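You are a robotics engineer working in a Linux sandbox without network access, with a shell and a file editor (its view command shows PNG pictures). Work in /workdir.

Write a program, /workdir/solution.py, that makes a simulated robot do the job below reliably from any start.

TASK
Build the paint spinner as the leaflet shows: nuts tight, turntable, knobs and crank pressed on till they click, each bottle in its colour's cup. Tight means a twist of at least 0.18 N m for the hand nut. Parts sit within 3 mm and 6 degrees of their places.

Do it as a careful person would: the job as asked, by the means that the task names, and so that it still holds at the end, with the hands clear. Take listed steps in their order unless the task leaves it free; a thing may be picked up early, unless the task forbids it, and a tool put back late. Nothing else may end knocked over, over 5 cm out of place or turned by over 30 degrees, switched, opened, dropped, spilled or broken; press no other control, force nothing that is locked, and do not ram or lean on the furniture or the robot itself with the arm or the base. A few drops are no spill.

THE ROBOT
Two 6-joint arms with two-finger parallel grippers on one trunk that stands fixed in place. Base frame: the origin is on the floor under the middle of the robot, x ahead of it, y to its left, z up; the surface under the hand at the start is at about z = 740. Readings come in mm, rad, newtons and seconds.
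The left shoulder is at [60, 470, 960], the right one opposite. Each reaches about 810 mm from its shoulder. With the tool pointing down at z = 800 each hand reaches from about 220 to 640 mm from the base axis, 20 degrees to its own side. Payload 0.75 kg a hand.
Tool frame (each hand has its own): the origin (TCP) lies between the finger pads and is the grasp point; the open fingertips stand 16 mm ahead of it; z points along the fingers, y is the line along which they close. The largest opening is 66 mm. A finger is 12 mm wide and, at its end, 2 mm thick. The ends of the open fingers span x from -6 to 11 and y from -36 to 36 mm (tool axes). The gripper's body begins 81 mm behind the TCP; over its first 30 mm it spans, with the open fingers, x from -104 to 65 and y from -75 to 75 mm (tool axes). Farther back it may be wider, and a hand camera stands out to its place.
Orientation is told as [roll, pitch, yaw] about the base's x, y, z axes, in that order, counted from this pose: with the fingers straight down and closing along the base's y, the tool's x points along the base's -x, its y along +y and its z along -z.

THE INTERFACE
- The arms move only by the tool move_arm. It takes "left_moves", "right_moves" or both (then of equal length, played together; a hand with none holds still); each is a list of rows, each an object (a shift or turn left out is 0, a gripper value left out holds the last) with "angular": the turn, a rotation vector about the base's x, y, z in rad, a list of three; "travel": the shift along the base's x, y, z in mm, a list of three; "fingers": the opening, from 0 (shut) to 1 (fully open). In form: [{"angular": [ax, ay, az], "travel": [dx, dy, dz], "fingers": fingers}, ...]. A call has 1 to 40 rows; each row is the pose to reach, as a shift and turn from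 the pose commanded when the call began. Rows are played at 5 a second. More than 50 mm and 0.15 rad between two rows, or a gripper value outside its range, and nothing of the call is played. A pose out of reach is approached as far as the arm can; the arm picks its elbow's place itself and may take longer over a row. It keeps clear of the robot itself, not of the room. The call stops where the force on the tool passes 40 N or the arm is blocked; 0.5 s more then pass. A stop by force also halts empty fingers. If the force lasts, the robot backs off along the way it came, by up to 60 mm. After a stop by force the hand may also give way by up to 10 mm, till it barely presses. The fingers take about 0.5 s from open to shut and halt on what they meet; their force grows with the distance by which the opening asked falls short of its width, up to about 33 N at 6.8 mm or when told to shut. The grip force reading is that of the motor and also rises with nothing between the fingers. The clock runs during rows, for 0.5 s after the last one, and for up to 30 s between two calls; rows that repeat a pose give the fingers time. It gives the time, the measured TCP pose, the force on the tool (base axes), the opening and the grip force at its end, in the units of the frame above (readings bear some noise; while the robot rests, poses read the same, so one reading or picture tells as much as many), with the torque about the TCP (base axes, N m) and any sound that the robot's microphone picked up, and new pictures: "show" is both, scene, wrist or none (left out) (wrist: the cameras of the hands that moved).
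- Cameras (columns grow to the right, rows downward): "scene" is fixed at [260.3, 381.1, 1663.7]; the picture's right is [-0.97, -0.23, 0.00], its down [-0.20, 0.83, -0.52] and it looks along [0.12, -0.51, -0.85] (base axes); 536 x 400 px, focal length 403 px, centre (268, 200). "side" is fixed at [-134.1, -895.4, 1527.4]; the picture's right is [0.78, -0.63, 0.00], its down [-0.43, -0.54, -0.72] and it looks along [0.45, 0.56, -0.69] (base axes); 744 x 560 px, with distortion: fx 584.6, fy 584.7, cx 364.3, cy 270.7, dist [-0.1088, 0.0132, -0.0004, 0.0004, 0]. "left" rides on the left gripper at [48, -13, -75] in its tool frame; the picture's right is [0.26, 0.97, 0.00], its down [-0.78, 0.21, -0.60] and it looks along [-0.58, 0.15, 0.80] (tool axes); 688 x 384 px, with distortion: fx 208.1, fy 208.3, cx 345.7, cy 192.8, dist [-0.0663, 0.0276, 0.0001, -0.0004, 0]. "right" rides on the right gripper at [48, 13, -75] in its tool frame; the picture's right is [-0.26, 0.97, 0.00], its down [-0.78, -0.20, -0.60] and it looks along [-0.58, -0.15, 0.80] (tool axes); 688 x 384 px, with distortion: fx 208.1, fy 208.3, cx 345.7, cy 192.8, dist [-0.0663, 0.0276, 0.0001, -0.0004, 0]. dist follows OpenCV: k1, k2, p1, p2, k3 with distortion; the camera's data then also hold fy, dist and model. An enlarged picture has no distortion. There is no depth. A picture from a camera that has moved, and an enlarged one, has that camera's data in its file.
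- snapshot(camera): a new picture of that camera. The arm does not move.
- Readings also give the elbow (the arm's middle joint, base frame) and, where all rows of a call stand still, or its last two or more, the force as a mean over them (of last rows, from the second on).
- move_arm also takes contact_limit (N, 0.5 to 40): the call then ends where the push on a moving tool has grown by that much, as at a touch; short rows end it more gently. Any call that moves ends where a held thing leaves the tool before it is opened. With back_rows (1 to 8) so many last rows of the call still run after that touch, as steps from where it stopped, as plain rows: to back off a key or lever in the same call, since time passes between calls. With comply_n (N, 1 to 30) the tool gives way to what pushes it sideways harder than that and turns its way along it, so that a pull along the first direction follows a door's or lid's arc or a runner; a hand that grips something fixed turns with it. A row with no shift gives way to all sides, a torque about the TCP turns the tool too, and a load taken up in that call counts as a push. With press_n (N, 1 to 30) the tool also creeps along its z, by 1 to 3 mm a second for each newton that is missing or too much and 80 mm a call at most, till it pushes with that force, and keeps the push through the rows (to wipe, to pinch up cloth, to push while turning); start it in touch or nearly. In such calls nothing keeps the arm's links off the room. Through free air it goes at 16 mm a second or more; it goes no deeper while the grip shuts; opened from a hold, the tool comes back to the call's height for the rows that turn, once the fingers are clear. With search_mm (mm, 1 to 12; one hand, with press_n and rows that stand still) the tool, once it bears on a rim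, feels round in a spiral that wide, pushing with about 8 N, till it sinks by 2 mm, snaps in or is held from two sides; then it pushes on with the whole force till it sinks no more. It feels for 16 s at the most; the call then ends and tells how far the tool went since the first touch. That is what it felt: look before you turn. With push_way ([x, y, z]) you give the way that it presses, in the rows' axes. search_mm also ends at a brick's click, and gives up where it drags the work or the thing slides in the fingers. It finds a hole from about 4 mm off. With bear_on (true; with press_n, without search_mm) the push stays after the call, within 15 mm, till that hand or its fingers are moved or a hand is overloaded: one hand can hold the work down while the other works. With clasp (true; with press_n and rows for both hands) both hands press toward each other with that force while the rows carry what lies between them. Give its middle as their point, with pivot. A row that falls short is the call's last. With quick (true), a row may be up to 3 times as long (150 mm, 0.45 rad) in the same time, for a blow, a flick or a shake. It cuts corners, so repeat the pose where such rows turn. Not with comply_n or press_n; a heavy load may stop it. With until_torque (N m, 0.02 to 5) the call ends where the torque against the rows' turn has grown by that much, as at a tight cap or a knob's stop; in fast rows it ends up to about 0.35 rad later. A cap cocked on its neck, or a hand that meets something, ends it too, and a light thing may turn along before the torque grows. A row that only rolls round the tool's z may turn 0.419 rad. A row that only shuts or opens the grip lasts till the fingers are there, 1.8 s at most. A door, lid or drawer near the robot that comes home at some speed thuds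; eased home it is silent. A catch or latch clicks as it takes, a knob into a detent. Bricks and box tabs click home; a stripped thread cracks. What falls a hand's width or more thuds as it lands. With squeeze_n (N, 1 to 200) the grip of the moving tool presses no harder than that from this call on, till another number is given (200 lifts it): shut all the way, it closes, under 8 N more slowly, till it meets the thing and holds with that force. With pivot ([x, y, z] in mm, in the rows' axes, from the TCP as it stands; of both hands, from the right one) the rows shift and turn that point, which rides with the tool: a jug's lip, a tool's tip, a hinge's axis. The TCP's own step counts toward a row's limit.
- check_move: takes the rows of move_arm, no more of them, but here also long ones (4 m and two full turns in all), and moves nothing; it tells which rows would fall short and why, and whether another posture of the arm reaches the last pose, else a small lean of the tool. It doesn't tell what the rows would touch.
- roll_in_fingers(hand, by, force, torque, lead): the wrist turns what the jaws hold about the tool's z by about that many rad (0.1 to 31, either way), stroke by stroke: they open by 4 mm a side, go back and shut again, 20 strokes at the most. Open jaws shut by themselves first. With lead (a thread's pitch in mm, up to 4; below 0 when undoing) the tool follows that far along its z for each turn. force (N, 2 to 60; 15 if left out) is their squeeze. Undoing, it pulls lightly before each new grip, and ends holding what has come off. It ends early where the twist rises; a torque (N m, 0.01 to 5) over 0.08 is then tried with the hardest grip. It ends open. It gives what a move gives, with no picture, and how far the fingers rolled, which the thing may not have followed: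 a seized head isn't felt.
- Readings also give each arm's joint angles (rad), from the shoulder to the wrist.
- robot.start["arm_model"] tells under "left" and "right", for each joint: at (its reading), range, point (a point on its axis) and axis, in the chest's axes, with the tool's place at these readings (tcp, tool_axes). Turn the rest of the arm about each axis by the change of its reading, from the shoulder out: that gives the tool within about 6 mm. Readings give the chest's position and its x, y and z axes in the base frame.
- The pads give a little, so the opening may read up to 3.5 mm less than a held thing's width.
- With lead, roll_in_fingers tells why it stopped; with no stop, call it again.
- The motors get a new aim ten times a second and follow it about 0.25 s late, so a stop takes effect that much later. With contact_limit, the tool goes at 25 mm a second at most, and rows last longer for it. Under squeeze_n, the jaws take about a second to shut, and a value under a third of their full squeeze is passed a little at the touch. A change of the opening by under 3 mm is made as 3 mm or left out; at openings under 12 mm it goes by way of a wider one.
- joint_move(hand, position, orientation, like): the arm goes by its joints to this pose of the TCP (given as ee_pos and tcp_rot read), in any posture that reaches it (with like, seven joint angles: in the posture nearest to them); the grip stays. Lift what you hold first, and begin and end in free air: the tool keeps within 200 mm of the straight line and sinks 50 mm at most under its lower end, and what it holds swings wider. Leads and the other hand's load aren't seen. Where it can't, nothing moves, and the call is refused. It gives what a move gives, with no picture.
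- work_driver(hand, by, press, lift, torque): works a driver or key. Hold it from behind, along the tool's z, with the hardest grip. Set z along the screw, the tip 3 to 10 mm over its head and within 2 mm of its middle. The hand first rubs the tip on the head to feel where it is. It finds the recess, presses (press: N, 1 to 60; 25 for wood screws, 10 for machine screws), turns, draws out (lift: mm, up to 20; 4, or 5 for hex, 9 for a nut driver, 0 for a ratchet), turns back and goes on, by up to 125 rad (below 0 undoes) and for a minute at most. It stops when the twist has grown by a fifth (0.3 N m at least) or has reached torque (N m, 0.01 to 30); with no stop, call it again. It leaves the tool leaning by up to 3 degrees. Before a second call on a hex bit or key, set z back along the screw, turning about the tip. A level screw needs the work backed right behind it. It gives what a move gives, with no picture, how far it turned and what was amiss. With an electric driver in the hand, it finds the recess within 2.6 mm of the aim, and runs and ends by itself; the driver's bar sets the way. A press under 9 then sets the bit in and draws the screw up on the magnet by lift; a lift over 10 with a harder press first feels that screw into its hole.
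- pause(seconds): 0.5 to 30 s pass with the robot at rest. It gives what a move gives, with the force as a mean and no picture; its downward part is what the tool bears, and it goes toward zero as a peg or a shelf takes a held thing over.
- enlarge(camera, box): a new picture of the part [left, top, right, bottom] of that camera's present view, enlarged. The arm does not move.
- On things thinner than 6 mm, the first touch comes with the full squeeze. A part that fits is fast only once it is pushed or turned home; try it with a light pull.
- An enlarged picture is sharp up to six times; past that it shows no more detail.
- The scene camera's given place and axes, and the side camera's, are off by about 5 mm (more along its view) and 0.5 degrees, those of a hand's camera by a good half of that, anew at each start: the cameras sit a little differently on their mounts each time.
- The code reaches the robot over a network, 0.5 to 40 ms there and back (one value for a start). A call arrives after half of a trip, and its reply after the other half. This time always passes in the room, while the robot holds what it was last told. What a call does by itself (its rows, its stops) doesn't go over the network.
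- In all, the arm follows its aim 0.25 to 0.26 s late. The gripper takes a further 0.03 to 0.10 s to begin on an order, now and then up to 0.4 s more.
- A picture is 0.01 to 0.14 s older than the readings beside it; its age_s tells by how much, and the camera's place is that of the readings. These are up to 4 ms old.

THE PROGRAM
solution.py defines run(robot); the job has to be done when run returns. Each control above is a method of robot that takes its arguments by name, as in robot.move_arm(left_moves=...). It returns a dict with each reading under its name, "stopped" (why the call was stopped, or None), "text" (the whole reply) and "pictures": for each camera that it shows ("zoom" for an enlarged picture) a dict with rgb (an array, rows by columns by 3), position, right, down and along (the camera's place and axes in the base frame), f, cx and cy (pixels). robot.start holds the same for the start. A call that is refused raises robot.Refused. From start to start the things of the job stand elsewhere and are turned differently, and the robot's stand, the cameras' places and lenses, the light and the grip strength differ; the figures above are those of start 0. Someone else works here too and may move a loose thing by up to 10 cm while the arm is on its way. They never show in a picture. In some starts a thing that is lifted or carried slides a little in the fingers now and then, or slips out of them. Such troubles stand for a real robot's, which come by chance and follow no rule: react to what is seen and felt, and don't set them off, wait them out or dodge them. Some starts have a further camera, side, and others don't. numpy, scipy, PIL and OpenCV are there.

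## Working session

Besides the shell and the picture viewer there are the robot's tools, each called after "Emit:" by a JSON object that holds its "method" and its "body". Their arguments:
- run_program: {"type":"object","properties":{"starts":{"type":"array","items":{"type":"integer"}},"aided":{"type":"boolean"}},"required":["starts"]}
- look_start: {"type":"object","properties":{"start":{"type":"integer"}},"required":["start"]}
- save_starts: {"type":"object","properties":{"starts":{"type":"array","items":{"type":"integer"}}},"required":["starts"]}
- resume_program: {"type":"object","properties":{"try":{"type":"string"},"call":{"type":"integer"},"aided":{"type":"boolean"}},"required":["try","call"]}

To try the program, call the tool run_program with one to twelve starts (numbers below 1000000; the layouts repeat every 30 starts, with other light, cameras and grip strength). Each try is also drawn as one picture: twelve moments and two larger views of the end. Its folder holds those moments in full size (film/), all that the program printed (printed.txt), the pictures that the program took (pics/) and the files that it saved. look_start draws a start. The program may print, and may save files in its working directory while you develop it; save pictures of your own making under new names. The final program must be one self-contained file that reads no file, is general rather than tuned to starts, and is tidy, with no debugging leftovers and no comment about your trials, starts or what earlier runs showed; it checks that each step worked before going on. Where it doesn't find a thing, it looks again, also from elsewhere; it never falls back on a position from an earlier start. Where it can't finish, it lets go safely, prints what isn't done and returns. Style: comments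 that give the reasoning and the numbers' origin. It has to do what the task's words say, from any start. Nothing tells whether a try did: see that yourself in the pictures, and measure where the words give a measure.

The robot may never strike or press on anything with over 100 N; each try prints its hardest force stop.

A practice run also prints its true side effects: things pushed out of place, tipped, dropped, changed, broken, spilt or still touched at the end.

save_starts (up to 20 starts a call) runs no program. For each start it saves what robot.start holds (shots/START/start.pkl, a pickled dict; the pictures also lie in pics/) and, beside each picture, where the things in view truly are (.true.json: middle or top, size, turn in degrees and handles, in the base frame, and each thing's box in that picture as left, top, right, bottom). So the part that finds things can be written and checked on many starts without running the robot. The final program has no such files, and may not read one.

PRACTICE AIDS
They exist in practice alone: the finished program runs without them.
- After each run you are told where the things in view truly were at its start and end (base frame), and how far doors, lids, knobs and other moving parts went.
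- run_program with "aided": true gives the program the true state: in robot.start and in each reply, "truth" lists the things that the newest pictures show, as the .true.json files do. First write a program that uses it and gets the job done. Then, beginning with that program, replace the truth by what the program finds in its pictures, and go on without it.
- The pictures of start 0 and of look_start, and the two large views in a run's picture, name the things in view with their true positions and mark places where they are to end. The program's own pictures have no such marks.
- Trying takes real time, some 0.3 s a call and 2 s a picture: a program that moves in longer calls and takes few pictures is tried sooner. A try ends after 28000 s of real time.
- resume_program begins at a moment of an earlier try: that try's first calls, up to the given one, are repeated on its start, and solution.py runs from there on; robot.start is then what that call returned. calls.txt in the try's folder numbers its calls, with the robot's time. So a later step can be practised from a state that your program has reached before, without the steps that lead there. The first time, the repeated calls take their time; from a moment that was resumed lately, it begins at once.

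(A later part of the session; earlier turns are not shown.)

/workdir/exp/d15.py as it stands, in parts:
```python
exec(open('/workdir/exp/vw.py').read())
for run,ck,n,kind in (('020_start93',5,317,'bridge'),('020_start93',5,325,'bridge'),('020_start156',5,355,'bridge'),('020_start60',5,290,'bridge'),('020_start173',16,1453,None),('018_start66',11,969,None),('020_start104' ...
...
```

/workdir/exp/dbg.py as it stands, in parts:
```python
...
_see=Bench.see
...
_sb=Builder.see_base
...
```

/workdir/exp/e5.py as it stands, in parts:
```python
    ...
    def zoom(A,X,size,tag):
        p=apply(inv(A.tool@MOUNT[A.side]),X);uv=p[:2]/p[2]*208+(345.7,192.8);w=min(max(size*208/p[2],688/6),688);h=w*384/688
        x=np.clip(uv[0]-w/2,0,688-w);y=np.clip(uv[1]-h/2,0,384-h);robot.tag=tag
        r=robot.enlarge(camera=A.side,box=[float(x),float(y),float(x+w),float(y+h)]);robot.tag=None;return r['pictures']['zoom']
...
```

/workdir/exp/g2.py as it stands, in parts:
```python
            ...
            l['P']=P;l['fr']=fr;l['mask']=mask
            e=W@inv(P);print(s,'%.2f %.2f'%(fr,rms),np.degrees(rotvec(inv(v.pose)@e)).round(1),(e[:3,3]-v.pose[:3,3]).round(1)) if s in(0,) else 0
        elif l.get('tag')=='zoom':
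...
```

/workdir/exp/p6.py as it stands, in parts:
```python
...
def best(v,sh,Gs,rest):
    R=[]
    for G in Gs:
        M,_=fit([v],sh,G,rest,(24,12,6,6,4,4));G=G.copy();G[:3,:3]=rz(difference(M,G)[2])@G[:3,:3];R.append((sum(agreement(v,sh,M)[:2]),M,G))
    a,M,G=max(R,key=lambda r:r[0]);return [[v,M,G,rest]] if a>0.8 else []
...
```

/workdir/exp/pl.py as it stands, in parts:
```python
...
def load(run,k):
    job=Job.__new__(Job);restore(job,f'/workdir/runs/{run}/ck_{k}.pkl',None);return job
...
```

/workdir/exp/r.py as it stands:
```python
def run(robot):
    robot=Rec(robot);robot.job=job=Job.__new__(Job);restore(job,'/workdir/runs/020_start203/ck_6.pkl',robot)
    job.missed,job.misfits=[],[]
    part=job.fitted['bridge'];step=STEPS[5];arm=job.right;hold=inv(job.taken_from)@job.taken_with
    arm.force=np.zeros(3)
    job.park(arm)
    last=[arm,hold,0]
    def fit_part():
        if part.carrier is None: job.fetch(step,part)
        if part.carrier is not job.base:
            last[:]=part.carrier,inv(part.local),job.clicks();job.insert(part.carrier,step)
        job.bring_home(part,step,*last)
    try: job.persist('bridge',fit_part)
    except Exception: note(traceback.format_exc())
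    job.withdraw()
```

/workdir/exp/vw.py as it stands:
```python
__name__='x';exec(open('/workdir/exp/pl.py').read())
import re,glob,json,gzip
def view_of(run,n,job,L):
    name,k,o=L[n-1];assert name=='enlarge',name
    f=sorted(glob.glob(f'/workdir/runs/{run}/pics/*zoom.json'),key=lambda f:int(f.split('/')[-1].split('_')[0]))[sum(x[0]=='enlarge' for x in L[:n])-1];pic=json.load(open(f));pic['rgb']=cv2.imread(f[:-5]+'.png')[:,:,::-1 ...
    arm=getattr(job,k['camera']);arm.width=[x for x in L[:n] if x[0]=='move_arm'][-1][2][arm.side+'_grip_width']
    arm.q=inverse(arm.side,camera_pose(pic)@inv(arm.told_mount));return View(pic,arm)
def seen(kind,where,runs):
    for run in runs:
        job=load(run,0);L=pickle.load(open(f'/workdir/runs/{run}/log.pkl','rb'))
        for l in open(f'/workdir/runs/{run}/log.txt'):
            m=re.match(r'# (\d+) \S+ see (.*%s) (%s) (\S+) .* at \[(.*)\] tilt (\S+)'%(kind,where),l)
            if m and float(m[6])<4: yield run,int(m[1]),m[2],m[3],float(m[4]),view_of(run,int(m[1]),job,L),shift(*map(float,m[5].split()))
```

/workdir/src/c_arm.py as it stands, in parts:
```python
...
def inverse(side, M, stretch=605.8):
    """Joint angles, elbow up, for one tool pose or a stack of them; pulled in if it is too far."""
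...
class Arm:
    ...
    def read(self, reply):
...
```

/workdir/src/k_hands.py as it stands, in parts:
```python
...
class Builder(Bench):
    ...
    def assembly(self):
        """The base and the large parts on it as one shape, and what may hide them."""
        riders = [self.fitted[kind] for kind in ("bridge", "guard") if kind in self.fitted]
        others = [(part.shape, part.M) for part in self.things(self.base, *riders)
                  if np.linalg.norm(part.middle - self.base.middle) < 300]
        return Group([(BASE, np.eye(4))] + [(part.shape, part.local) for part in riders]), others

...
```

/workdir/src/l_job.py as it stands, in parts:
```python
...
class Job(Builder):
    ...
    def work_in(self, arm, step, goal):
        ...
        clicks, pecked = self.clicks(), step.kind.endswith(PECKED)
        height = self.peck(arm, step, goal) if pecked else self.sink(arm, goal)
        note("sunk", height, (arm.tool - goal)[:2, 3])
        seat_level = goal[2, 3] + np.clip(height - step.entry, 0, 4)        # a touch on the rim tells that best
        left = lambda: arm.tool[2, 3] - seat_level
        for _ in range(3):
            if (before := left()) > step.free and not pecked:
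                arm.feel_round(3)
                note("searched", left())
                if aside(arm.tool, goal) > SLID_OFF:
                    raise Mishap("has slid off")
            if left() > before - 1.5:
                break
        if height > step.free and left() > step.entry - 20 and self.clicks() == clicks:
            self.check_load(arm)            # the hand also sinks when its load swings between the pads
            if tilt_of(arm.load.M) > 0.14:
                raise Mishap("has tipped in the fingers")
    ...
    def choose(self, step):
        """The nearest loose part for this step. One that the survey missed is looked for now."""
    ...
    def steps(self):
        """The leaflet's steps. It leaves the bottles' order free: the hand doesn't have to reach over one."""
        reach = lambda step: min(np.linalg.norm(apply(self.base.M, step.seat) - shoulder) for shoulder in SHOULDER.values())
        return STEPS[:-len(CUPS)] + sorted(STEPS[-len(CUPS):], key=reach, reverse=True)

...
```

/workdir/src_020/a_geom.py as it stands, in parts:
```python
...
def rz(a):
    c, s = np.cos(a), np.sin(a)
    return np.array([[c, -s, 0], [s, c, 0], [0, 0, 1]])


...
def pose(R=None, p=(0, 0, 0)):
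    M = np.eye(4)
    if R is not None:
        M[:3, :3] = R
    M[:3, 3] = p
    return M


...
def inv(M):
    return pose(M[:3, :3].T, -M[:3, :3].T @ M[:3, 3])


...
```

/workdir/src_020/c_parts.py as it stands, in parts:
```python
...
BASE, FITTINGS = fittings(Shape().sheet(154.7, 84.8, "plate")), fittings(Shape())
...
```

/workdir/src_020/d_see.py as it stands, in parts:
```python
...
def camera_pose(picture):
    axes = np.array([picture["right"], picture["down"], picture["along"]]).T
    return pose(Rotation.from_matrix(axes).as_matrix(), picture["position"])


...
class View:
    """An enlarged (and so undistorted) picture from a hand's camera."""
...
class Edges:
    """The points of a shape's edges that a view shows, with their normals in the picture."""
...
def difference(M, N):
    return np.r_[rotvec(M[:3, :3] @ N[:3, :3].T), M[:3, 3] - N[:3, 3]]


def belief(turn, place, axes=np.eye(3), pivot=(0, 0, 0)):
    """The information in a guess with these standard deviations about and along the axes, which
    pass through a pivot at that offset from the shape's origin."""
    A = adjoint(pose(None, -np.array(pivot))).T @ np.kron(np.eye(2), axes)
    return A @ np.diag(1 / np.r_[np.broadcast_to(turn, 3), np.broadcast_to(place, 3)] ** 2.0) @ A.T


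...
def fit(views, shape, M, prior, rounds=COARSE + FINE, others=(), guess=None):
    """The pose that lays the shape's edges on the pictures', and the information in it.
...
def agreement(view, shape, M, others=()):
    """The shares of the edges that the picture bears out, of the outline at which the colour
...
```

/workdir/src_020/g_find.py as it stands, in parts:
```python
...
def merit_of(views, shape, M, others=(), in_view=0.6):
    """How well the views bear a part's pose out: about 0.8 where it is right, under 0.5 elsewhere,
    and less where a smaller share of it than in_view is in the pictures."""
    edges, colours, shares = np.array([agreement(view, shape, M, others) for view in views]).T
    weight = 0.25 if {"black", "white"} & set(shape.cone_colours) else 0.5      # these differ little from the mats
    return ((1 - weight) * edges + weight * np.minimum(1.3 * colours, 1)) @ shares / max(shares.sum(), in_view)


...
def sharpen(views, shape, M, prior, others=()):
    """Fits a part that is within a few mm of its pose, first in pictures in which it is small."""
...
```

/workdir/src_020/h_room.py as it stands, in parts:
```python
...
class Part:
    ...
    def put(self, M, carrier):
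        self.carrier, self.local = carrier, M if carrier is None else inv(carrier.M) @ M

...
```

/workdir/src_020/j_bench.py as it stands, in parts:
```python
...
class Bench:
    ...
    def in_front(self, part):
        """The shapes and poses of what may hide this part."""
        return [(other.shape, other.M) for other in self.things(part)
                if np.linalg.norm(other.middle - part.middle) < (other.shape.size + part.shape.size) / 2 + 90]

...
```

```bash
cd /workdir && cat exp/mo.py; ls runs/021_start203 | head -80; grep '^#' runs/021_start203/log.txt | cut -c1-170 | head -60
```

```text
import cv2,glob,sys,numpy as np
# mo.py cols run:call ... : montage of overlays
c=int(sys.argv[1]);ims=[]
for a in sys.argv[2:]:
    r,n=a.split(':');fs=sorted(glob.glob(f'/workdir/runs/{r[:3]}_start{r[4:]}/o{int(n):04d}_*.jpg'))
    im=cv2.imread(fs[-1]) if fs else np.zeros((384,688,3),np.uint8);im=cv2.resize(im,(516,288),interpolation=cv2.INTER_AREA);cv2.putText(im,a,(3,15),0,0.5,(255,255,255),1);ims.append(im)
while len(ims)%c: ims.append(0*ims[0])
cv2.imwrite('/workdir/v/a.jpg',np.vstack([np.hstack(ims[i:i+c]) for i in range(0,len(ims),c)]))
calls.txt
film
film.png
log.txt
o0373_001_base.jpg
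o0374_002_seat_bridge.jpg
o0377_003_base.jpg
o0380_004_bridge.jpg
o0383_005_bridge.jpg
o0391_006_bridge.jpg
o0395_007_base.jpg
o0397_008_bridge.jpg
o0406_009_base.jpg
o0409_010_bridge.jpg
o0412_011_bridge.jpg
o0419_012_bridge.jpg
o0423_013_base.jpg
o0425_014_bridge.jpg
o0428_015_base.jpg
o0432_016_base.jpg
o0434_017_bridge.jpg
o0446_018_base.jpg
o0449_019_bridge.jpg
o0452_020_bridge.jpg
o0460_021_bridge.jpg
o0464_022_base.jpg
o0466_023_bridge.jpg
o0469_024_base.jpg
o0473_025_base.jpg
o0474_026_bridge.jpg
o0485_027_base.jpg
o0488_028_bridge.jpg
o0491_029_bridge.jpg
o0499_030_bridge.jpg
o0503_031_base.jpg
o0505_032_bridge.jpg
o0508_033_base.jpg
o0512_034_base.jpg
o0514_035_bridge.jpg
o0526_036_base.jpg
o0529_037_bridge.jpg
o0532_038_bridge.jpg
o0538_039_bridge.jpg
o0542_040_base.jpg
o0543_041_bridge.jpg
o0546_042_base.jpg
o0550_043_base.jpg
pics
printed.txt
solution.py
# 373 628s see base height_seen 0.78 d [-0.35  0.2  -0.23] [ 1.07  0.22 -0.46]
# 374 628s seen on seat 0.79 [-1.77 -3.17 13.91] [-0.57 -2.72 -0.28] [0.54 0.54 0.54 0.55 0.57 0.56 0.64 0.71 0.64 0.73 0.77 0.65 0.74 0.79 0.66 0.75 0.79 0.54 0.43 0.5  
# 374 628s mishap isn't on its seat
# 377 633s see base find_base_again 0.87 d [0.2  0.03 0.06] [ 0.85 -0.24  0.05]
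# 380 637s see bridge inspect 0.92 d [10.59 -8.73 -0.59] [ 5.4  -0.53  2.47] at [ 558.95 -103.01  784.65] tilt 13.32
# 380 637s plan bridge 0.57 right 13.32 20.00 [-2.53  0.   12.77] None
# 383 643s see bridge grasp 0.74 d [-3.08  0.74 -0.49] [ 2.06 -3.02  4.13] at [ 561.02 -106.04  788.78] tilt 10.59
# 391 654s see bridge check_load 0.71 d [-8.26  4.38  0.39] [-2.6   0.73  3.87] at [ 557.72 -105.49  818.08] tilt 3.47
# 395 658s mishap lost sight of the base
# 397 660s see bridge check_load 0.81 d [ 2.3  -1.12 -0.03] [-4.84  1.85  0.83] at [ 448.71 -161.17  868.52] tilt 2.10
# 406 677s see base find_base_again 0.87 d [-0.1  -0.03 -0.07] [-0.01  0.01  0.26]
# 409 681s see bridge inspect 0.87 d [-3.53  5.9  -0.18] [-0.3  -0.19 -5.15] at [ 563.22 -105.06  805.56] tilt 4.57
# 409 681s plan bridge 1.14 right 0.10 30.00 [-6.33  0.   11.86] None
# 412 688s see bridge grasp 0.93 d [1.12 1.55 1.02] [-0.51 -3.36  5.23] at [ 562.33 -108.21  810.45] tilt 2.00
# 419 696s see bridge check_load 0.89 d [ 0.43  0.29 -0.01] [-0.83  0.18  0.02] at [ 560.78 -109.02  836.28] tilt 2.53
# 423 701s mishap lost sight of the base
# 425 703s see bridge check_load 0.86 d [ 0.66 -0.3   0.05] [ 0.07 -0.01 -0.1 ] at [ 454.61 -161.31  845.13] tilt 0.49
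# 432 724s mishap lost sight of the base
# 434 726s see bridge check_load 0.87 d [ 0.21 -0.09  0.01] [ 0.02  0.   -0.07] at [ 453.97 -160.26  844.48] tilt 0.15
# 446 748s see base find_base_again 0.89 d [ 0.01 -0.    0.02] [ 0.09 -0.23  0.  ]
# 449 753s see bridge inspect 0.91 d [ 0.48  0.04 -0.2 ] [-0.47  1.65 -1.43] at [ 563.63 -105.72  808.77] tilt 2.03
# 449 753s plan bridge 2.71 right 0.19 20.00 [-22.53  -0.    12.77] None
# 452 759s see bridge grasp 0.85 d [0.28 1.71 0.94] [-0.95 -1.6   3.31] at [ 563.04 -106.57  810.29] tilt 1.89
# 460 769s see bridge check_load 0.87 d [ 0.01 -0.01 -0.06] [0.29 1.25 0.29] at [ 563.58 -105.69  837.23] tilt 2.13
# 464 772s mishap lost sight of the base
# 466 775s see bridge check_load 0.88 d [ 0.47 -0.11 -0.  ] [-0.09  0.03  0.05] at [ 519.65 -164.87  843.85] tilt 0.18
# 473 789s mishap lost sight of the base
# 474 789s see bridge check_load 0.88 d [ 0.27 -0.02 -0.01] [ 0.26 -0.14 -0.08] at [ 492.52 -136.96  871.31] tilt 0.18
# 485 809s see base find_base_again 0.88 d [-0.    0.01  0.  ] [-0.3   0.33  0.09]
# 488 813s see bridge inspect 0.93 d [ 0.7   0.02 -0.11] [ 0.47  0.97 -1.35] at [ 564.91 -104.54  809.42] tilt 1.83
# 488 813s plan bridge 3.14 right 0.24 30.00 [-6.33  0.   11.86] None
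# 491 820s see bridge grasp 0.91 d [0.44 1.62 0.9 ] [-0.35 -2.57  2.56] at [ 564.98 -106.38  810.08] tilt 1.90
# 499 830s see bridge check_load 0.88 d [0.38 0.64 0.08] [-1.01 -2.8   0.58] at [ 564.5  -108.82  839.89] tilt 2.68
# 503 834s mishap lost sight of the base
# 505 836s see bridge check_load 0.88 d [ 0.11 -0.11 -0.01] [ 0.05 -0.04 -0.08] at [ 452.91 -160.52  842.13] tilt 0.19
# 512 856s mishap lost sight of the base
# 514 858s see bridge check_load 0.88 d [ 0.27 -0.12 -0.01] [ 0.01 -0.   -0.04] at [ 454.8  -158.82  840.04] tilt 0.14
# 526 881s see base find_base_again 0.88 d [-0.02  0.01 -0.  ] [ 0.1   0.04 -0.16]
# 529 885s see bridge inspect 0.93 d [ 0.15  0.14 -0.28] [-0.99  1.69 -1.1 ] at [ 565.25 -103.98  809.14] tilt 1.72
# 529 885s plan bridge 4.82 right 0.26 40.00 [-6.67  0.   12.4 ] None
# 532 891s see bridge grasp 0.80 d [-1.48  1.51  0.88] [-1.87 -1.03  2.63] at [ 563.57 -104.35  810.15] tilt 2.17
# 538 899s see bridge check_load 0.80 d [ 2.2   0.06 -0.04] [1.72 0.05 1.25] at [ 564.04 -105.75  836.  ] tilt 2.33
# 542 904s mishap lost sight of the base
# 543 904s see bridge check_load 0.88 d [-0.02  0.06 -0.02] [-0.1   0.07  0.01] at [ 455.57 -159.3   872.83] tilt 0.29
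# 550 919s mishap lost sight of the base
# 550 919s Traceback (most recent call last):
```

```bash
cd /workdir && rm -f v/a.jpg; python3 exp/mo.py 3 021_203:374 021_203:380 021_203:395 021_203:423 021_203:464 021_203:473 021_203:542 021_203:550 021_203:546
```

```text
(no output)
```

View /workdir/v/a.jpg

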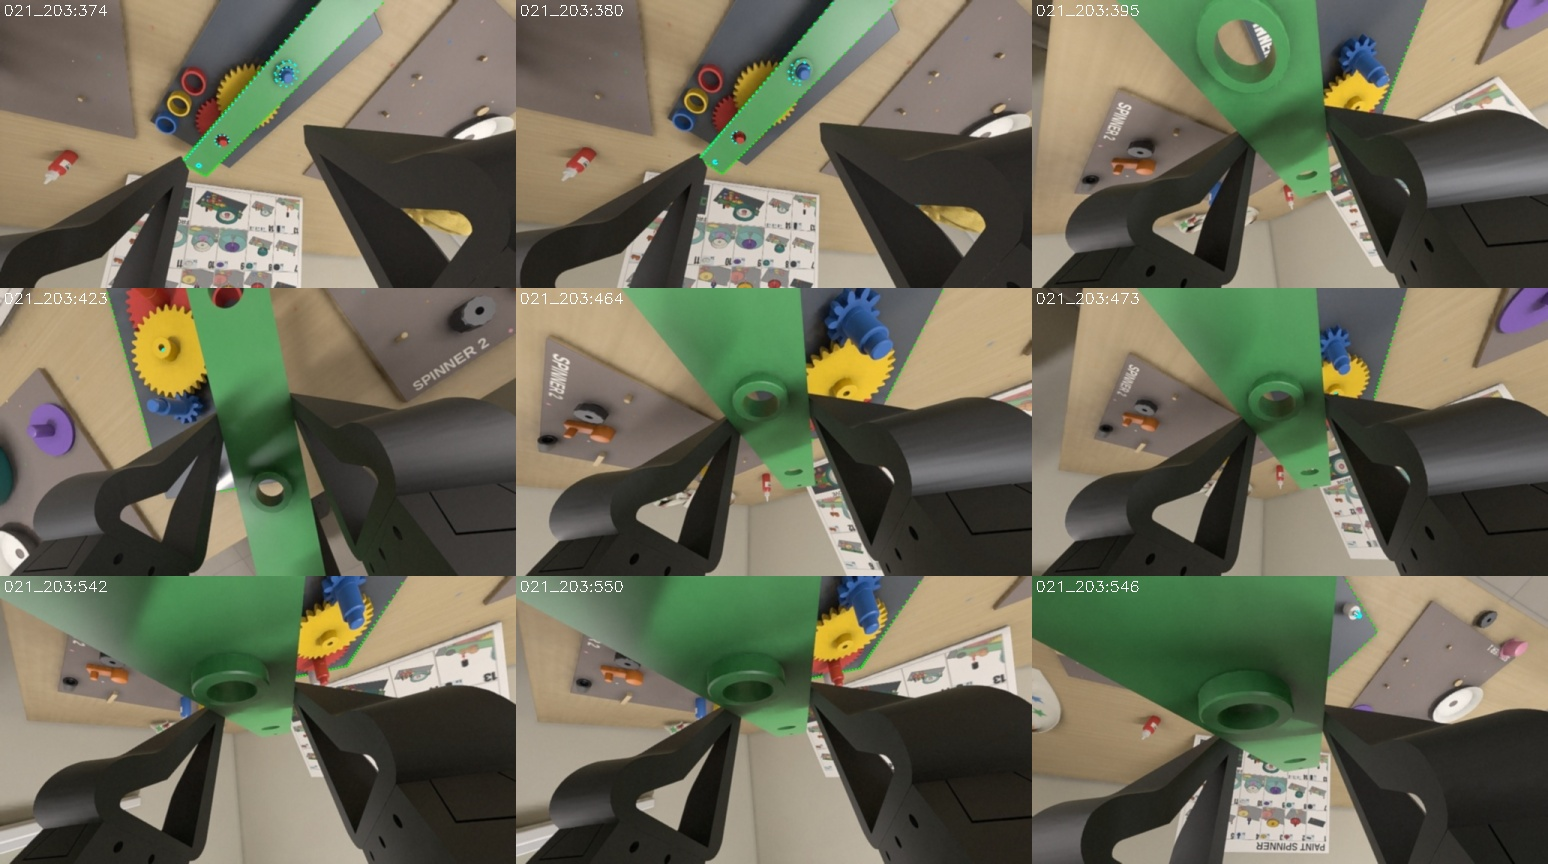

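```bash
cd /workdir && ls runs/021_start203/pics | head -8; sed -n '365,400p' runs/021_start203/calls.txt | cut -c1-110; cat exp/pl.py; grep -n "def colour_match" -A32 src/*.py | cut -d- -f3- | head -60; grep -n "^BASE\|^FITTINGS" -A6 src/c_parts.py
```

```text
413_zoom.json
413_zoom.png
418_zoom.json
418_zoom.png
419_zoom.json
419_zoom.png
423_zoom.json
423_zoom.png
365 610.1 s move_arm
366 611.0 s move_arm
367 612.8 s move_arm
368 612.8 s enlarge
369 616.8 s move_arm
370 621.0 s move_arm
371 625.4 s move_arm
372 627.5 s move_arm
373 627.5 s enlarge
374 627.7 s enlarge
375 630.6 s move_arm
376 632.7 s move_arm
377 632.8 s enlarge
378 635.7 s move_arm
379 637.4 s move_arm
380 637.4 s enlarge
381 641.2 s move_arm
382 643.2 s move_arm
383 643.2 s enlarge
384 645.4 s move_arm
385 646.1 s move_arm
386 647.6 s move_arm
387 649.6 s move_arm
388 651.0 s move_arm
389 652.6 s move_arm
390 653.7 s move_arm
391 653.7 s enlarge
392 655.5 s move_arm
393 657.8 s move_arm
394 657.8 s enlarge
395 657.9 s enlarge
396 660.0 s move_arm
397 660.0 s enlarge
398 663.2 s move_arm
399 664.4 s move_arm
400 665.9 s move_arm
import sys,os,pickle
os.chdir('/tmp');src=open('/workdir/solution.py').read();exec(src)
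def load(run,k):
    job=Job.__new__(Job);restore(job,f'/workdir/runs/{run}/ck_{k}.pkl',None);return job
def why(arm,room,poses,opening):
    flat=poses.reshape(-1,4,4);q=arm.joints_for(flat);a=within_range(q);b=within_range(arm.joints_for(raised(flat,LIFT)))
    c=room.clearance(flat[a],hand_points(opening)) if a.any() else np.array([-99])
    print(arm.side,len(flat),'range',a.sum(),'lift',(a&b).sum(),'clear max',c.max(),'n clear',(c>=0).sum())
    return q,a,c
if __name__=='__main__':
    s=pickle.load(open('/workdir/shots/0/start.pkl','rb'))['arm_model']['right']
    print([j['range'] for j in (s['joints'] if 'joints' in s else [])] or s.keys())
    for run,k,kind in(('015_start11',8,'guard'),('015_start7',11,'dish')):
        job=load(run,k);p=[p for p in job.parts if p.kind==kind][0];room=job.room(p);G,own=holds(kind)
        print(run,p.M[:3,3],np.degrees(tilt_of(p.M)),job.base.M[:3,3])
        step=[s for s in STEPS if s.kind==kind][0];seats=seats_for(step,job.fitted[step.host].M,job.base.M)
        for arm in job.arms:
            why(arm,room,alike(kind,p.M)[None]@G[:,None],opening_for(kind))
            print(' seat',end=' ');why(arm,room,seats[0][None]@G[:,None],opening_for(kind))
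        h=room.heights;im=cv2.applyColorMap(np.clip((h-738)*2,0,255).astype(np.uint8),cv2.COLORMAP_TURBO);cv2.circle(im,[int(k) for k in cells(p.M[:3,3])[::-1]],int(p.shape.size/4),(255,255,255),1)
        cv2.imwrite(f'/tmp/{kind}.png',im[::-1,::-1][40:400,100:750])
    cv2.imwrite('/workdir/v/a.jpg',np.vstack([cv2.imread('/tmp/guard.png'),cv2.imread('/tmp/dish.png')]))
src/c_parts.py:20:def colour_match(name, h, s, v):
    band = lambda middle, half: ramp(abs(wrap(h - middle, 360)), half + 6, half - 2)
    if name in HUES:
        middle, half, least = HUES[name]
        return band(middle, half) * ramp(s, least - 0.06, least + 0.06) * ramp(v, 0.05, 0.1)
    blueness = s * np.cos(np.radians(h - 218))
    if name == "plate":
        return ramp(v, 0.68, 0.6) * ramp(v, 0.15, 0.2) * ramp(blueness, -0.06, 0) * ramp(s, 0.35, 0.25)
    if name == "white":
        return ramp(s, 0.32, 0.26) * ramp(v + 0.12 * band(45, 22), 0.5, 0.58)
    if name == "black":
        return np.maximum(ramp(v, 0.48, 0.38) * ramp(s, 0.15, 0.1), ramp(v, 0.19, 0.14) * ramp(s, 0.4, 0.3))
    if name == "wood":
        return band(36, 5) * ramp(s, 0.22, 0.28) * ramp(s, 0.58, 0.52) * ramp(v, 0.15, 0.22)
    if name == "mat":
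        return band(12, 16) * ramp(s, 0.09, 0.13) * ramp(s, 0.32, 0.26) * ramp(v, 0.12, 0.18) * ramp(v, 0.62, 0.55)
    return 0 * h


PIN_Y = 10.1                                    # the pins and posts stand in a row along the base's x
CRANK_X, DOUBLE_X, SPINDLE_X, POST_X = 75.3, 15.1, -45.1, 137.5
PIN_TOP, POST_TOP, CUP_TOP = 28.2, 54.5, 17.5
THROW = 29.4                                    # from the crank's hub to its pin
CUPS = {"red": (48.2, -63), "yellow": (90.3, -63), "blue": (132.4, -63)}
WHEEL = [(41.6, 3.1), (45, 2.1), (47.3, 0.82)]      # the flanks of the 30-tooth wheels
PINION = [(11.6, 2.16), (15, 2.29), (17.5, 0.84)]   # and of the 10-tooth pinions


def rod(r, z0, z1, bevel):
    return [(r, z0), (r, z1 - bevel), (r - bevel, z1), (0, z1)]


def fittings(shape):
82:BASE, FITTINGS = fittings(Shape().sheet(154.7, 84.8, "plate")), fittings(Shape())
83-SHAPES = {
84-    "base": BASE,
85-    "crank gear": Shape().teeth(30, WHEEL, 2.2, 10, "red")
86-    .lathe([(9.3, 10), (9.3, 50.6), (8.7, 51.2)] + rod(6, 51.2, 60, 0.8), "red"),
87-    "double gear": Shape().teeth(30, WHEEL, 13.5, 21.2, "yellow")
88-    .lathe([(9.85, 21.2), (9.85, 32.7), (3.2, 32.7), (3.2, 21.2)], "yellow", skip=(3,))
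```

```bash
cd /workdir && cat > exp/d16.py <<'E'
exec(open('/workdir/exp/vw.py').read())
run='021_start203'
calls=[l.split() for l in open(f'/workdir/runs/{run}/calls.txt')]
en=[int(c[0]) for c in calls if c[0].isdigit() and c[-1]=='enlarge' and int(c[0])>368]
fs=sorted(glob.glob(f'/workdir/runs/{run}/pics/*zoom.json'),key=lambda f:int(f.split('/')[-1].split('_')[0]))[-len(en):]
def V(n,job,w=33):
    f=fs[en.index(n)];pic=json.load(open(f));pic['rgb']=cv2.imread(f[:-5]+'.png')[:,:,::-1]
    arm=job.right;arm.width=w;arm.q=inverse(arm.side,camera_pose(pic)@inv(arm.told_mount));return View(pic,arm)
if __name__=='x':
  for n in (394,422,431,463,472,502,541,549):
    job=load('020_start203',5);part=job.choose(job.steps()[5]);arm=job.right
    l=[l for l in open(f'/workdir/runs/{run}/log.txt') if 'see bridge check_load' in l and int(l.split()[1])>n]
    if not l: break
    l=l[0];m=int(l.split()[1]);p=list(map(float,re.search(r'at \[(.*)\]',l)[1].split()))
    v=V(m,job);best=[]
    for yaw in np.radians([-4,0,4]):
        M=pose(job.base.M[:3,:3]@rz(yaw),p);M=sharpen([v],part.shape,M,belief(0.05,2));best.append((merit_of([v],part.shape,M,(),0.2),M))
    mm,M=max(best,key=lambda b:b[0]);part.put(M,arm);arm.load=part
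    v=V(n,job)
    whole,others=job.assembly();prior=belief((0.006,0.006,0.03),(6,6,1.5))
    M=sharpen([v],whole,fit([v],whole,job.base.M,prior,(6,),others)[0],prior,others)
    E=Edges(v,whole,M,others)
    print(n,mm,len(E.X),E.outline.sum(),np.array(agreement(v,whole,M,others)),merit_of([v],whole,M,others,0.15),difference(M,job.base.M)[3:])
    v2=V(n+1,job);sp=job.fitted['spindle'];M0=sp.M
    print('  spindle',_see(job,[v2],sp,belief(0.004,(1,1,0.7)),belief(0.004,(3,3,0.7)),least=0.4),(sp.M-M0)[:3,3])
E
python3 exp/d16.py; grep -h "see base see_host" runs/020_*/log.txt | awk '{print $7}' | sort -n | awk '{a[NR]=$1}END{print a[1],a[int(NR*.01)],a[int(NR*.05)],a[int(NR*.2)],a[int(NR*.5)],NR}'; grep -c "lost sight" runs/01[789]_*/log.txt runs/020_*/log.txt | grep -v ':0'
```

```text
394 0.8900960060988323 25 25 [0.92 0.87 0.54] 0.9599999999999999 [-0.14 -0.34 -0.02]
  spindle 0.7484759636482907 [ 0.97 -1.16 -0.22]
422 0.856239189041512 31 31 [1.   0.92 0.37] 1.0 [ 2.04 -3.17 -0.23]
  spindle 0.6985189301628509 [ 0.53 -2.22 -0.08]
431 0.8825598575084739 32 32 [1.   0.95 0.37] 1.0 [ 1.64 -3.79  0.41]
  spindle 0.7013826967832619 [ 0.69 -1.95 -0.41]
463 0.8929363366592962 20 20 [0.9  0.89 0.59] 0.95 [-0.69 -1.8  -0.11]
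  spindle 0.716295896796079 [ 0.58 -1.58 -0.82]
472 0.8777694042993731 23 23 [0.96 0.9  0.61] 0.9782608695652174 [-0.4  -1.04 -0.04]
  spindle 0.7848185275643166 [ 0.55 -1.34 -0.36]
502 0.8571941592798078 31 31 [0.98 0.96 0.36] 0.9894647326686985 [ 1.86 -4.1   0.5 ]
  spindle 0.6892192041884836 [ 0.77 -1.88 -0.41]
541 0.8869940193039231 42 39 [0.93 0.82 0.72] 0.9642857142857144 [ 7.02 -1.61 -0.85]
  spindle 0.7504063862232869 [ 1.36 -1.27  0.29]
0.52 0.59 0.69 0.79 0.89 238
runs/017_start46/log.txt:2
runs/018_start66/log.txt:14
runs/019_start143/log.txt:5
runs/019_start63/log.txt:2
runs/019_start82/log.txt:2
runs/020_start93/log.txt:2
```

```bash
cd /workdir && cat exp/r.py; cat > exp/d17.py <<'E'
exec(open('/workdir/exp/vw.py').read())
for d in sorted(glob.glob('/workdir/runs/020_*')+glob.glob('/workdir/runs/019_*')):
    run=d.split('/')[-1]
    if not os.path.exists(d+'/ck_6.pkl') or not os.path.exists(d+'/log.pkl'): continue
    job=load(run,5);L=pickle.load(open(d+'/log.pkl','rb'));lines=[l for l in open(d+'/log.txt') if l[0]=='#']
    a=[i for i,l in enumerate(lines) if 'CHECKPOINT 5' in l][0];b=[i for i,l in enumerate(lines) if 'CHECKPOINT 6' in l][0];lines=lines[a:b]
    k=[i for i,l in enumerate(lines) if 'see base see_host' in l][0];n=int(lines[k].split()[1])
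    l=[l for l in lines[:k] if 'see bridge check_load' in l][-1];m=int(l.split()[1]);p=list(map(float,re.search(r'at \[(.*)\]',l)[1].split()))
    part=job.choose(job.steps()[5]);v=view_of(run,m,job,L);arm=v.arm
    M=sharpen([v],part.shape,pose(part.M[:3,:3],p),belief(0.05,2));part.put(M,arm);arm.load=part
    views=[view_of(run,n-1,job,L),view_of(run,n,job,L)]
    me=_sb(job,views[0]);host=job.base;prior = belief((0.003, 0.003, 0.004), (1.2, 1.2, 0.8))
    host.put(fit(views, FITTINGS, host.M, prior, (4, 4, 3, 2), job.in_front(host))[0], None)
    sp=job.fitted['spindle'];M0=sp.M
    ms=_see(job,[views[1]],sp,belief(0.004,(1,1,0.7)),belief(0.004,(3,3,0.7)),least=0.4)
    print(run,arm.side[0],'%.2f %.2f'%(me,ms),(sp.M-M0)[:3,3],'|',' '.join(' '.join(l.split()[3:])[:40] for l in lines[k:] if 'sunk' in l or 'searched' in l or 'mishap' in l)[:120])
E
python3 exp/d17.py
```

```text
def run(robot):
    robot=Rec(robot);robot.job=job=Job.__new__(Job);restore(job,'/workdir/runs/020_start203/ck_6.pkl',robot)
    job.missed,job.misfits=[],[]
    part=job.fitted['bridge'];step=STEPS[5];arm=job.right;hold=inv(job.taken_from)@job.taken_with
    arm.force=np.zeros(3)
    job.park(arm)
    last=[arm,hold,0]
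    def fit_part():
        if part.carrier is None: job.fetch(step,part)
        if part.carrier is not job.base:
            last[:]=part.carrier,inv(part.local),job.clicks();job.insert(part.carrier,step)
        job.bring_home(part,step,*last)
    try: job.persist('bridge',fit_part)
    except Exception: note(traceback.format_exc())
    job.withdraw()
019_start126 r 0.82 0.76 [-0.07  0.35  0.33] | sunk 3.68 [0.49 0.4 ] searched 1.21Traceback (most recent call last):
  File "/workdir/exp/d17.py", line 12, in <module>
    me=_sb(job,views[0]);host=job.base;prior = belief((0.003, 0.003, 0.004), (1.2, 1.2, 0.8))
  File "<string>", line 1957, in see_base
x.Mishap: lost sight of the base
```

```bash
cd /workdir && python3 - <<'E'
s=open('exp/d17.py').read()
s=s.replace("me=_sb(job,views[0]);host","""whole,others=job.assembly();pr=belief((0.006,0.006,0.03),(6,6,1.5));ag=np.array(agreement(views[0],whole,sharpen(views[:1],whole,fit(views[:1],whole,job.base.M,pr,(6,),others)[0],pr,others),others))
    try: me=_sb(job,views[0])
    except Mishap: me=0
    host""").replace("'%.2f %.2f'%(me,ms),","ag,'%.2f %.2f'%(me,ms),")
open('exp/d17.py','w').write(s)
E
python3 exp/d17.py
```

```text
019_start126 r [0.72 0.69 0.48] 0.82 0.76 [-0.07  0.35  0.33] | sunk 3.68 [0.49 0.4 ] searched 1.21
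019_start63 r [0.87 0.1  0.33] 0.00 0.76 [1.09 0.41 0.92] | sunk 5.68 [0.59 0.03] searched 1.53 searched -0.03
019_start67 r [0.71 0.7  0.87] 0.81 0.92 [0.42 0.8  0.87] | sunk 21.95 [0.85 0.96] searched 2.01 searched -0.12
019_start71 r [0.5  0.86 0.11] 0.72 0.69 [-2.29  1.32  0.06] | sunk 11.94 [ 1.09 -0.45] searched 10.35 searched 9.67
019_start74 r [0.83 0.68 0.35] 0.87 0.79 [0.06 0.94 0.97] | sunk 0.32 [0.72 0.29]
019_start78 r [0.82 0.72 0.39] 0.87 0.72 [-0.07  0.56  0.73] | sunk 20.31 [ 0.44 -0.21] searched 4.64 searched 4.57
019_start82 r [0.81 0.89 0.61] 0.91 0.87 [ 1.12 -2.22 -0.13] | sunk 17.97 [0.44 0.82] searched 17.10 mishap won't go on mishap lost sight of the base sunk 20.96 [1.33 0.93] searched 4
019_start88 r [0.81 0.93 0.35] 0.90 0.79 [0.83 0.4  0.92] | sunk 2.42 [1.34 0.86] searched 0.02
019_start92 r [0.8  0.77 0.35] 0.90 0.76 [-1.08  1.17  0.95] | sunk 22.44 [1.04 0.91] searched 2.02 searched -0.50
019_start96 r [0.76 0.62 0.38] 0.83 0.75 [0.36 0.09 1.02] | sunk 22.27 [2.37 1.74] searched 10.68 searched 0.29
020_start104 r [0.93 0.78 0.51] 0.96 0.80 [0.53 0.16 0.51] | sunk 19.16 [ 1.2 -0.44] searched -0.12
020_start108 r [0.8  0.49 0.45] 0.72 0.75 [1.49 0.04 1.77] | sunk 2.73 [ 1.16 -0.07] searched 0.41
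020_start109 r [1.   0.74 0.56] 0.99 0.89 [ 0.17 -1.13  0.37] | sunk 3.62 [ 0.33 -0.5 ] searched 3.36
020_start111 r [0.92 0.75 0.69] 0.95 0.88 [-0.31  0.85  0.13] | sunk 21.38 [ 0.11 -0.86] searched 4.35 searched 0.19
020_start112 r [0.92 0.73 0.72] 0.94 0.90 [ 0.14 -0.4   0.13] | sunk 7.95 [0.76 0.16] searched 5.83 searched 2.49 searched 1.50
020_start156 r [0.8  0.35 0.66] 0.61 0.90 [ 0.9  -0.9   0.55] | sunk 2.01 [0.61 0.19] searched 1.33
020_start173 r [1.   0.64 0.6 ] 0.92 0.71 [0.68 0.29 0.02] | sunk -0.40 [ 0.28 -0.04]
020_start203 r [1.   0.88 0.59] 1.00 0.72 [ 2.04 -0.08  0.03] | sunk 0.23 [1.21 0.19]
020_start60 r [0.86 0.24 0.39] 0.59 0.78 [0.69 0.13 0.49] | sunk 5.02 [ 0.21 -0.19] searched 0.42
020_start93 r [0.84 0.73 0.78] 0.90 0.92 [0.09 0.24 0.06] | sunk -0.58 [0.4 0.45]
020_start97 r [0.7  0.72 0.84] 0.84 0.93 [ 0.45  0.48 -0.03] | sunk 2.97 [ 0.96 -0.45] searched 3.90
020_start99 r [0.76 0.9  0.34] 0.88 0.75 [-0.01 -0.45  0.54] | sunk 0.58 [0.32 0.04]
```

```bash
cd /workdir && grep -n "class Group" -A28 src/b_shape.py; grep -n "cone_colours" src/*.py; cat src/i_plan.py
```

```text
163:class Group(Shape):
164-    """Shapes that move as one, each with its pose in the group's frame."""
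165-    colour, cone_colours = None, ()
166-
167-    def __init__(self, members):
168-        self.members = members
169-
170-    @cached_property
171-    def points(self):
172-        return np.concatenate([apply(M, shape.points) for shape, M in self.members])
173-
174-    def edges(self, eye, spacing):
175-        out = []
176-        for shape, M in self.members:
177-            X, along, outward, colours = shape.edges(apply(inv(M), eye), spacing)
178-            out.append((apply(M, X), along @ M[:3, :3].T, outward @ M[:3, :3].T, colours))
179-        return tuple(np.concatenate(column) for column in zip(*out))
180-
181-    def hit(self, eye, rays, colours=None):
182-        return np.min([shape.hit(apply(inv(M), eye), rays @ M[:3, :3], colours) for shape, M in self.members], axis=0)
src/b_shape.py:19:        self.cone_colours, self.box_colours, self.lathes, self.lines = [], [], [], []
src/b_shape.py:29:        self.cone_colours += [colour] * (len(P) - 1)
src/b_shape.py:66:        self.cone_colours += [colour] * 3
src/b_shape.py:72:        return self.cone_colours[0]
src/b_shape.py:159:            t[colours[:, None] != np.array(self.cone_colours + self.box_colours)] = np.inf
src/b_shape.py:165:    colour, cone_colours = None, ()
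src/g_find.py:16:    weight = 0.25 if {"black", "white"} & set(shape.cone_colours) else 0.5      # these differ little from the mats


# ---------------------------------------------------------------------------------------------
# Planning: how to hold a part so that the hand can reach, and has room, both where the part is
# and where it goes. A part that is too far away or lies badly is set down on the way.
# ---------------------------------------------------------------------------------------------

class Grip(NamedTuple):
    width: float            # between the pads
    heights: tuple          # where on the part the pads may sit
    floor: float            # how low on it the fingertips may go while it stands
    squeeze: float          # N
    leans: int = 90         # how far the hand may lean from the part's axis, in degrees
    radius: float = 0.0     # for a wall: how far from the axis it is,
    slope: float = 0.0      # and how far it leans outward, in degrees
    slack: float = 6.0      # the gap at each pad while the hand is open


GRIPS = {
    "crank gear": Grip(18.6, (38,), 12, 25, 60), "double gear": Grip(19.7, (27.5,), 22.2, 30, 60),
    "spindle": Grip(15.9, (42,), 23.5, 25, 120), "spacer": Grip(18, (24, 17, 9), 2, 20, 150),
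    "bridge": Grip(46.2, (2.9,), -5, 33, 40, slack=4.5), "nut": Grip(25.2, (10.5,), 2, 25, 60),
    "turntable": Grip(16.8, (12.5,), 4.5, 30, 60), "knob": Grip(26, (13.5,), 6, 30, 100),
    "crank": Grip(21.1, (9.5,), 1.5, 30, 60), "grip": Grip(15.7, (16, 21, 10), 2, 30, 150, slack=5),
    "guard": Grip(3.2, (34,), -99, 33, 50, 71.9, 9.5), "dish": Grip(0.6, (10.5,), -99, 7, 30, 50.8, 45, 4.2),
    **{colour + " bottle": Grip(23.8, (34, 41, 18), 2, 10, 160) for colour in CUPS},
}
LIFT = 60.0         # a hand has to be able to rise this far from where it works
RESERVE = np.array([0.1, 0.15, 0.25, 0.2, 0.15, 0.3])        # rad: what each joint may need for a part that sits 4 degrees askew
DETOUR = 2.5        # the cost of setting a part down on the way: that of a lean of 55 degrees


def opening_for(kind):
    return GRIPS[kind].width + 2 * GRIPS[kind].slack


@cache
def holds(kind):
    """The tool's poses in the part's frame, and how much worse each is than a straight, deep hold.
    The hand leans about the line along which it closes, so that both pads lie flat on the part."""
    grip, found = GRIPS[kind], []
    depths = (12,) if kind == "dish" else (3,) if grip.radius else (3, 10, 12.5, 14.3)
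    turns = (0, 180) if grip.radius or kind in NOT_ROUND else (0,)
    # Each site: how far along the part, how high, the floor there, the hand's turn, and a cost.
    sites = [(0, height, grip.floor, turn, 0.1 * k) for k, height in enumerate(grip.heights) for turn in turns]
    if kind == "bridge":            # anywhere between the collar and the crank's hole
        sites += [(along, *site[1:4], (along / 50) ** 2) for along in (30, -20, 50) for site in sites]
    if kind == "crank":             # above its arm, the hub can be held from any side
        sites += [(0, 13, 9.3, turn, 1) for turn in range(30, 360, 30)]
    # Leaning the other way by over 20 degrees, the camera would be too low to see over a wall.
    leans = np.radians(range(-grip.leans, (20 if grip.radius else grip.leans) + 1, 10))
    for (along, height, floor, turn, cost), lean in product(sites, leans):
        height += 3 * (kind == "guard" and lean < -0.8)         # else the inner finger would lie on the rim
        least = TIP - (height - floor - 7 * abs(np.sin(lean))) / np.cos(lean) if abs(lean) < 1.3 else 0
        for depth in {max(least, depth) for depth in depths}:
            if depth < TIP - 1.4:
                R = rx(-np.radians(grip.slope)) @ rz(np.radians(turn)) @ ry(-lean) @ DOWN
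                found.append((pose(R, (along, grip.radius, height)) @ shift(-1, 0, -depth),
                              cost + min((lean / 0.6) ** 2, 2 + abs(lean)) + 0.3 * (depth / 12.5) ** 6))
    return np.array([G for G, _ in found]), np.array([cost for _, cost in found])


def alike(kind, M):
    """The poses in which a part looks the same as in M; the first has its y level."""
    if kind in NOT_ROUND:
        return M[None]
    return M @ pose(rz(np.arctan2(-M[2, 1], -M[2, 0]))) @ SPINS


def effort(arm, room, poses, opening, lift=LIFT):
    """How awkward each of an array of tool poses is: infinite if out of reach or in something."""
    flat = poses.reshape(-1, 4, 4)
    q, risen = arm.joints_for(flat), arm.joints_for(raised(flat, lift))
    good = within_range(q) & within_range(risen)
    clear = np.where(good, 0.0, -1.0)
    for points in (hand_points(opening)[::17], hand_points(opening)):       # a few points rule most poses out
        for some in np.array_split(np.flatnonzero(clear >= 0), good.sum() // 150 + 1):
            clear[some] = room.clearance(flat[some], points)
    reserve = (np.minimum(np.minimum(q, risen) - JOINT_LOW, JOINT_HIGH - np.maximum(q, risen)) / RESERVE).min(1)
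    cost = (0.4 * ramp(q[:, 2], 0.8, 0.46) + 0.12 * q[:, 3] ** 2 + ramp(q[:, 4], 0.6, 0.2) + 0.03 * q[:, 5] ** 2
            + 4 * ramp(reserve, 1, 0) ** 2 + 1.5 * ramp(clear, 5, 0) ** 2 + 0.3 * ramp(clear, 12, 4))
    return np.where(clear >= 0, cost, np.inf).reshape(poses.shape[:-2])


def with_spare(cost, steps):
    """The costs for a hand that also has to be able to turn so many of SPINS' steps each way."""
    return np.max([np.roll(cost, k, -1) for k in range(-steps, steps + 1)], axis=0)


def free_spots(room, usable, kind, shoulders, count, band=(370, 550)):
    """Flat, bare places for a part, with room round them and within a band of distances from these shoulders."""
    radius = SHAPES[kind].size / 2 * (0.9 if GRIPS[kind].radius else 1) + 5
    X = MAP_PLACES
    heights = np.where((room.heights == PEG_TOP) & (kind == "guard"), MAT, room.heights)    # it may stand on a peg
    overhang = radius - 28 if GRIPS[kind].radius else 0         # a wide, flat foot may jut out over a mat's edge
    flat = np.maximum(*(np.minimum(distance_to((heights > floor) | ~usable), distance_to(heights != floor) + overhang)
                        for floor in (TABLE, MAT)))
    worth = np.minimum(distance_to(room.heights > PEG_TOP) - radius, 70) + np.minimum(distance_to(room.heights > MAT), radius + 15)
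    for shoulder in shoulders:
        reach = np.linalg.norm(X - shoulder[:2], axis=-1)
        outside = abs(reach - np.clip(reach, *band))
        worth -= outside * 90 / np.ptp(band) + (outside / 20) ** 2
    worth[flat < radius] = -np.inf
    spots = []
    while len(spots) < count and worth.max() > -np.inf:
        cell = np.unravel_index(worth.argmax(), MAP_SIZE)
        spots.append(np.r_[X[cell], heights[cell]])
        worth[np.linalg.norm(X - X[cell], axis=-1) < 50] = -np.inf
    return spots


def stops_for(part, M, room, usable):
    """Poses in which a part can be set down on its way."""
    kind, stops = part.kind, []
    if kind == "bridge" and tilt_of(M) < 0.12:                      # back on its rails, turned end for end
        stops.append(M @ pose(rz(np.pi)))
    wishes = [(SHOULDER.values(), 3)] + [([shoulder], 2) for shoulder in SHOULDER.values()]
    for shoulder in SHOULDER.values():      # a hand that is stretched out flat can only come a little nearer
        reach = np.linalg.norm((part.middle - shoulder)[:2])
        if 660 < reach < 850:
            wishes += [([shoulder], 2, (reach - nearer - 20, reach - nearer)) for nearer in (45, 90)]
    for wish in wishes:
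        for k, spot in enumerate(free_spots(room, usable, kind, *wish)):
            stops += [resting(kind, 0, yaw, spot) for yaw in np.radians(range(0, 360, 30 if kind in NOT_ROUND else 360))]
            if tilt_of(M) > 1 and 90 in RESTS[kind] and k == 0:
                stops += [resting(kind, 90, yaw, spot) for yaw in np.radians(range(0, 360, 45))]
    return stops


class Move(NamedTuple):
    cost: float             # of the whole way to the seat
    arm: Arm
    hold: np.ndarray        # the tool in the frame of the part as it lies
    stop: np.ndarray        # where the part is set down; None for its seat


def plan(arms, part, room, usable, seat_cost, surcharge, avoid=()):
    """The first move of the cheapest way for a part to its seat, or None. seat_cost(arm, holds) tells what
    each hold costs there, surcharge is added to a way with no stop, and avoid lists tool poses that failed."""
    kind, opening = part.kind, opening_for(part.kind)
    G, own = holds(kind)
    X = part.points
    lowest = X[X[:, 2] < X[:, 2].min() + 1]
    floor = np.median(np.minimum(room.heights[cells(lowest)], MAT))     # surer than the part's height in a picture
    M = raised(part.M, max(floor - X[:, 2].min(), 0) + (kind == "bridge") * 1.5)
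    tools = alike(kind, M)[None] @ G[:, None]
    worry = sum(3 * ramp(np.linalg.norm(tools[..., :3, :3] - N[:3, :3], axis=(-2, -1)), 1.0, 0.3) for N in avoid)
    here = np.array([effort(arm, room, tools, opening) + worry for arm in arms])
    leave = here.min(2) + own                                           # for each arm and hold
    arrive = np.array([seat_cost(arm, G) for arm in arms])
    options = [(leave + arrive + surcharge, None)]
    if options[0][0].min() > DETOUR + 1:
        stops = stops_for(part, M, room, usable)
        there = np.array([[effort(arm, room, alike(kind, N)[None] @ G[:, None], opening).min(1) for arm in arms]
                          for N in stops]).reshape(len(stops), len(arms), len(G))
        onward = (there + own + arrive).min((1, 2))                     # from each stop to the seat
        second = np.array([(there + own + cost).min((1, 2)) + DETOUR + rest for cost, rest in zip(there, onward)])
        options += [(leave + cost + DETOUR + rest, N)
                    for N, cost, rest in zip(stops, there, np.minimum(onward, second.min(0, initial=np.inf)))]
    cost, stop = min(options, key=lambda option: option[0].min())
    if cost.min() == np.inf:
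        return None
    k, hold = np.unravel_index(cost.argmin(), cost.shape)
    return Move(cost.min(), arms[k], inv(M) @ tools[hold, here[k, hold].argmin()], stop)


# ---------------------------------------------------------------------------------------------
# The leaflet's steps.
# ---------------------------------------------------------------------------------------------

class Step(NamedTuple):
    kind: str
    host: str               # the part that it goes on
    seat: tuple             # its foot's place on the host
    entry: float            # how far above the seat it first has to fit
    free: float             # below this height nothing but a crooked hold or a gear's teeth can hold it up
    spare: int = 0          # how many of SPINS' steps the hand has to be able to turn there, each way


SPACER_TOP, BRIDGE_TOP = 33.9, 39.7
THREAD_END = 37.0           # the posts have a small step there
STEPS = [
    Step("crank gear", "base", (CRANK_X, PIN_Y, 0), PIN_TOP, 20),
    Step("double gear", "base", (DOUBLE_X, PIN_Y, 0), PIN_TOP, 20, 1),
    Step("spindle", "base", (SPINDLE_X, PIN_Y, 0), PIN_TOP, 20, 1),
    *(Step("spacer", "base", (x, PIN_Y, 0), POST_TOP, THREAD_END - 3) for x in (-POST_X, POST_X)),
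    Step("bridge", "base", (0, PIN_Y, SPACER_TOP), POST_TOP - SPACER_TOP, 1.5),
    *(Step("nut", "base", (x, PIN_Y, BRIDGE_TOP), POST_TOP - BRIDGE_TOP, 10.5, 1) for x in (-POST_X, POST_X)),
    Step("guard", "bridge", (SPINDLE_X, 0, 5.8), 6.2, 3),
    Step("turntable", "spindle", (0, 0, 54), 9.8, 5.5),
    Step("dish", "turntable", (0, 0, 4.1), 16.6, 12),
    Step("knob", "turntable", (0, 0, 5.5), 15.2, 9),
    Step("crank", "crank gear", (0, 0, 50.7), 9.3, 5),
    Step("grip", "crank", (THROW, 0, 9.3), 11.7, 6.5),
    *(Step(colour + " bottle", "base", (*CUPS[colour], 0.5), CUP_TOP - 0.5, 4.5) for colour in CUPS),
]
# The finger under the dish's rim can't go down into the guard: the dish is let go on the hub, this
# far above its seat and with the held side (its +y) tipped up.
DISH_RELEASE = shift(z=9) @ pose(rx(np.radians(12)))


def seats_for(step, host, base):
    """The poses in which the hand may leave a part on its host, and a cost for each."""
    seat = pose(base[:3, :3], apply(host, step.seat))
    if step.kind == "bridge":
        return seat[None], np.zeros(1)
    if step.kind == "crank":        # it turns freely, but the leaflet shows it pointing along the base
        return seat @ SPINS, 2 * abs(wrap(np.arange(len(SPINS)) * SPIN))
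    return seat @ SPINS @ (DISH_RELEASE if step.kind == "dish" else np.eye(4)), np.zeros(len(SPINS))


def seat_costs(arm, room, step, seats, G):
    """For each hold and each of the seat's poses."""
    poses, extra = seats
    tools = poses[None] @ G[:, None]
    flat = ramp(np.arccos(np.clip(-tools[..., 2, 2], -1, 1)), 0.9, 1.05)      # a level view tells the seat's distance poorly
    return with_spare(effort(arm, room, tools, opening_for(step.kind)), step.spare) + extra + 5 * flat
```

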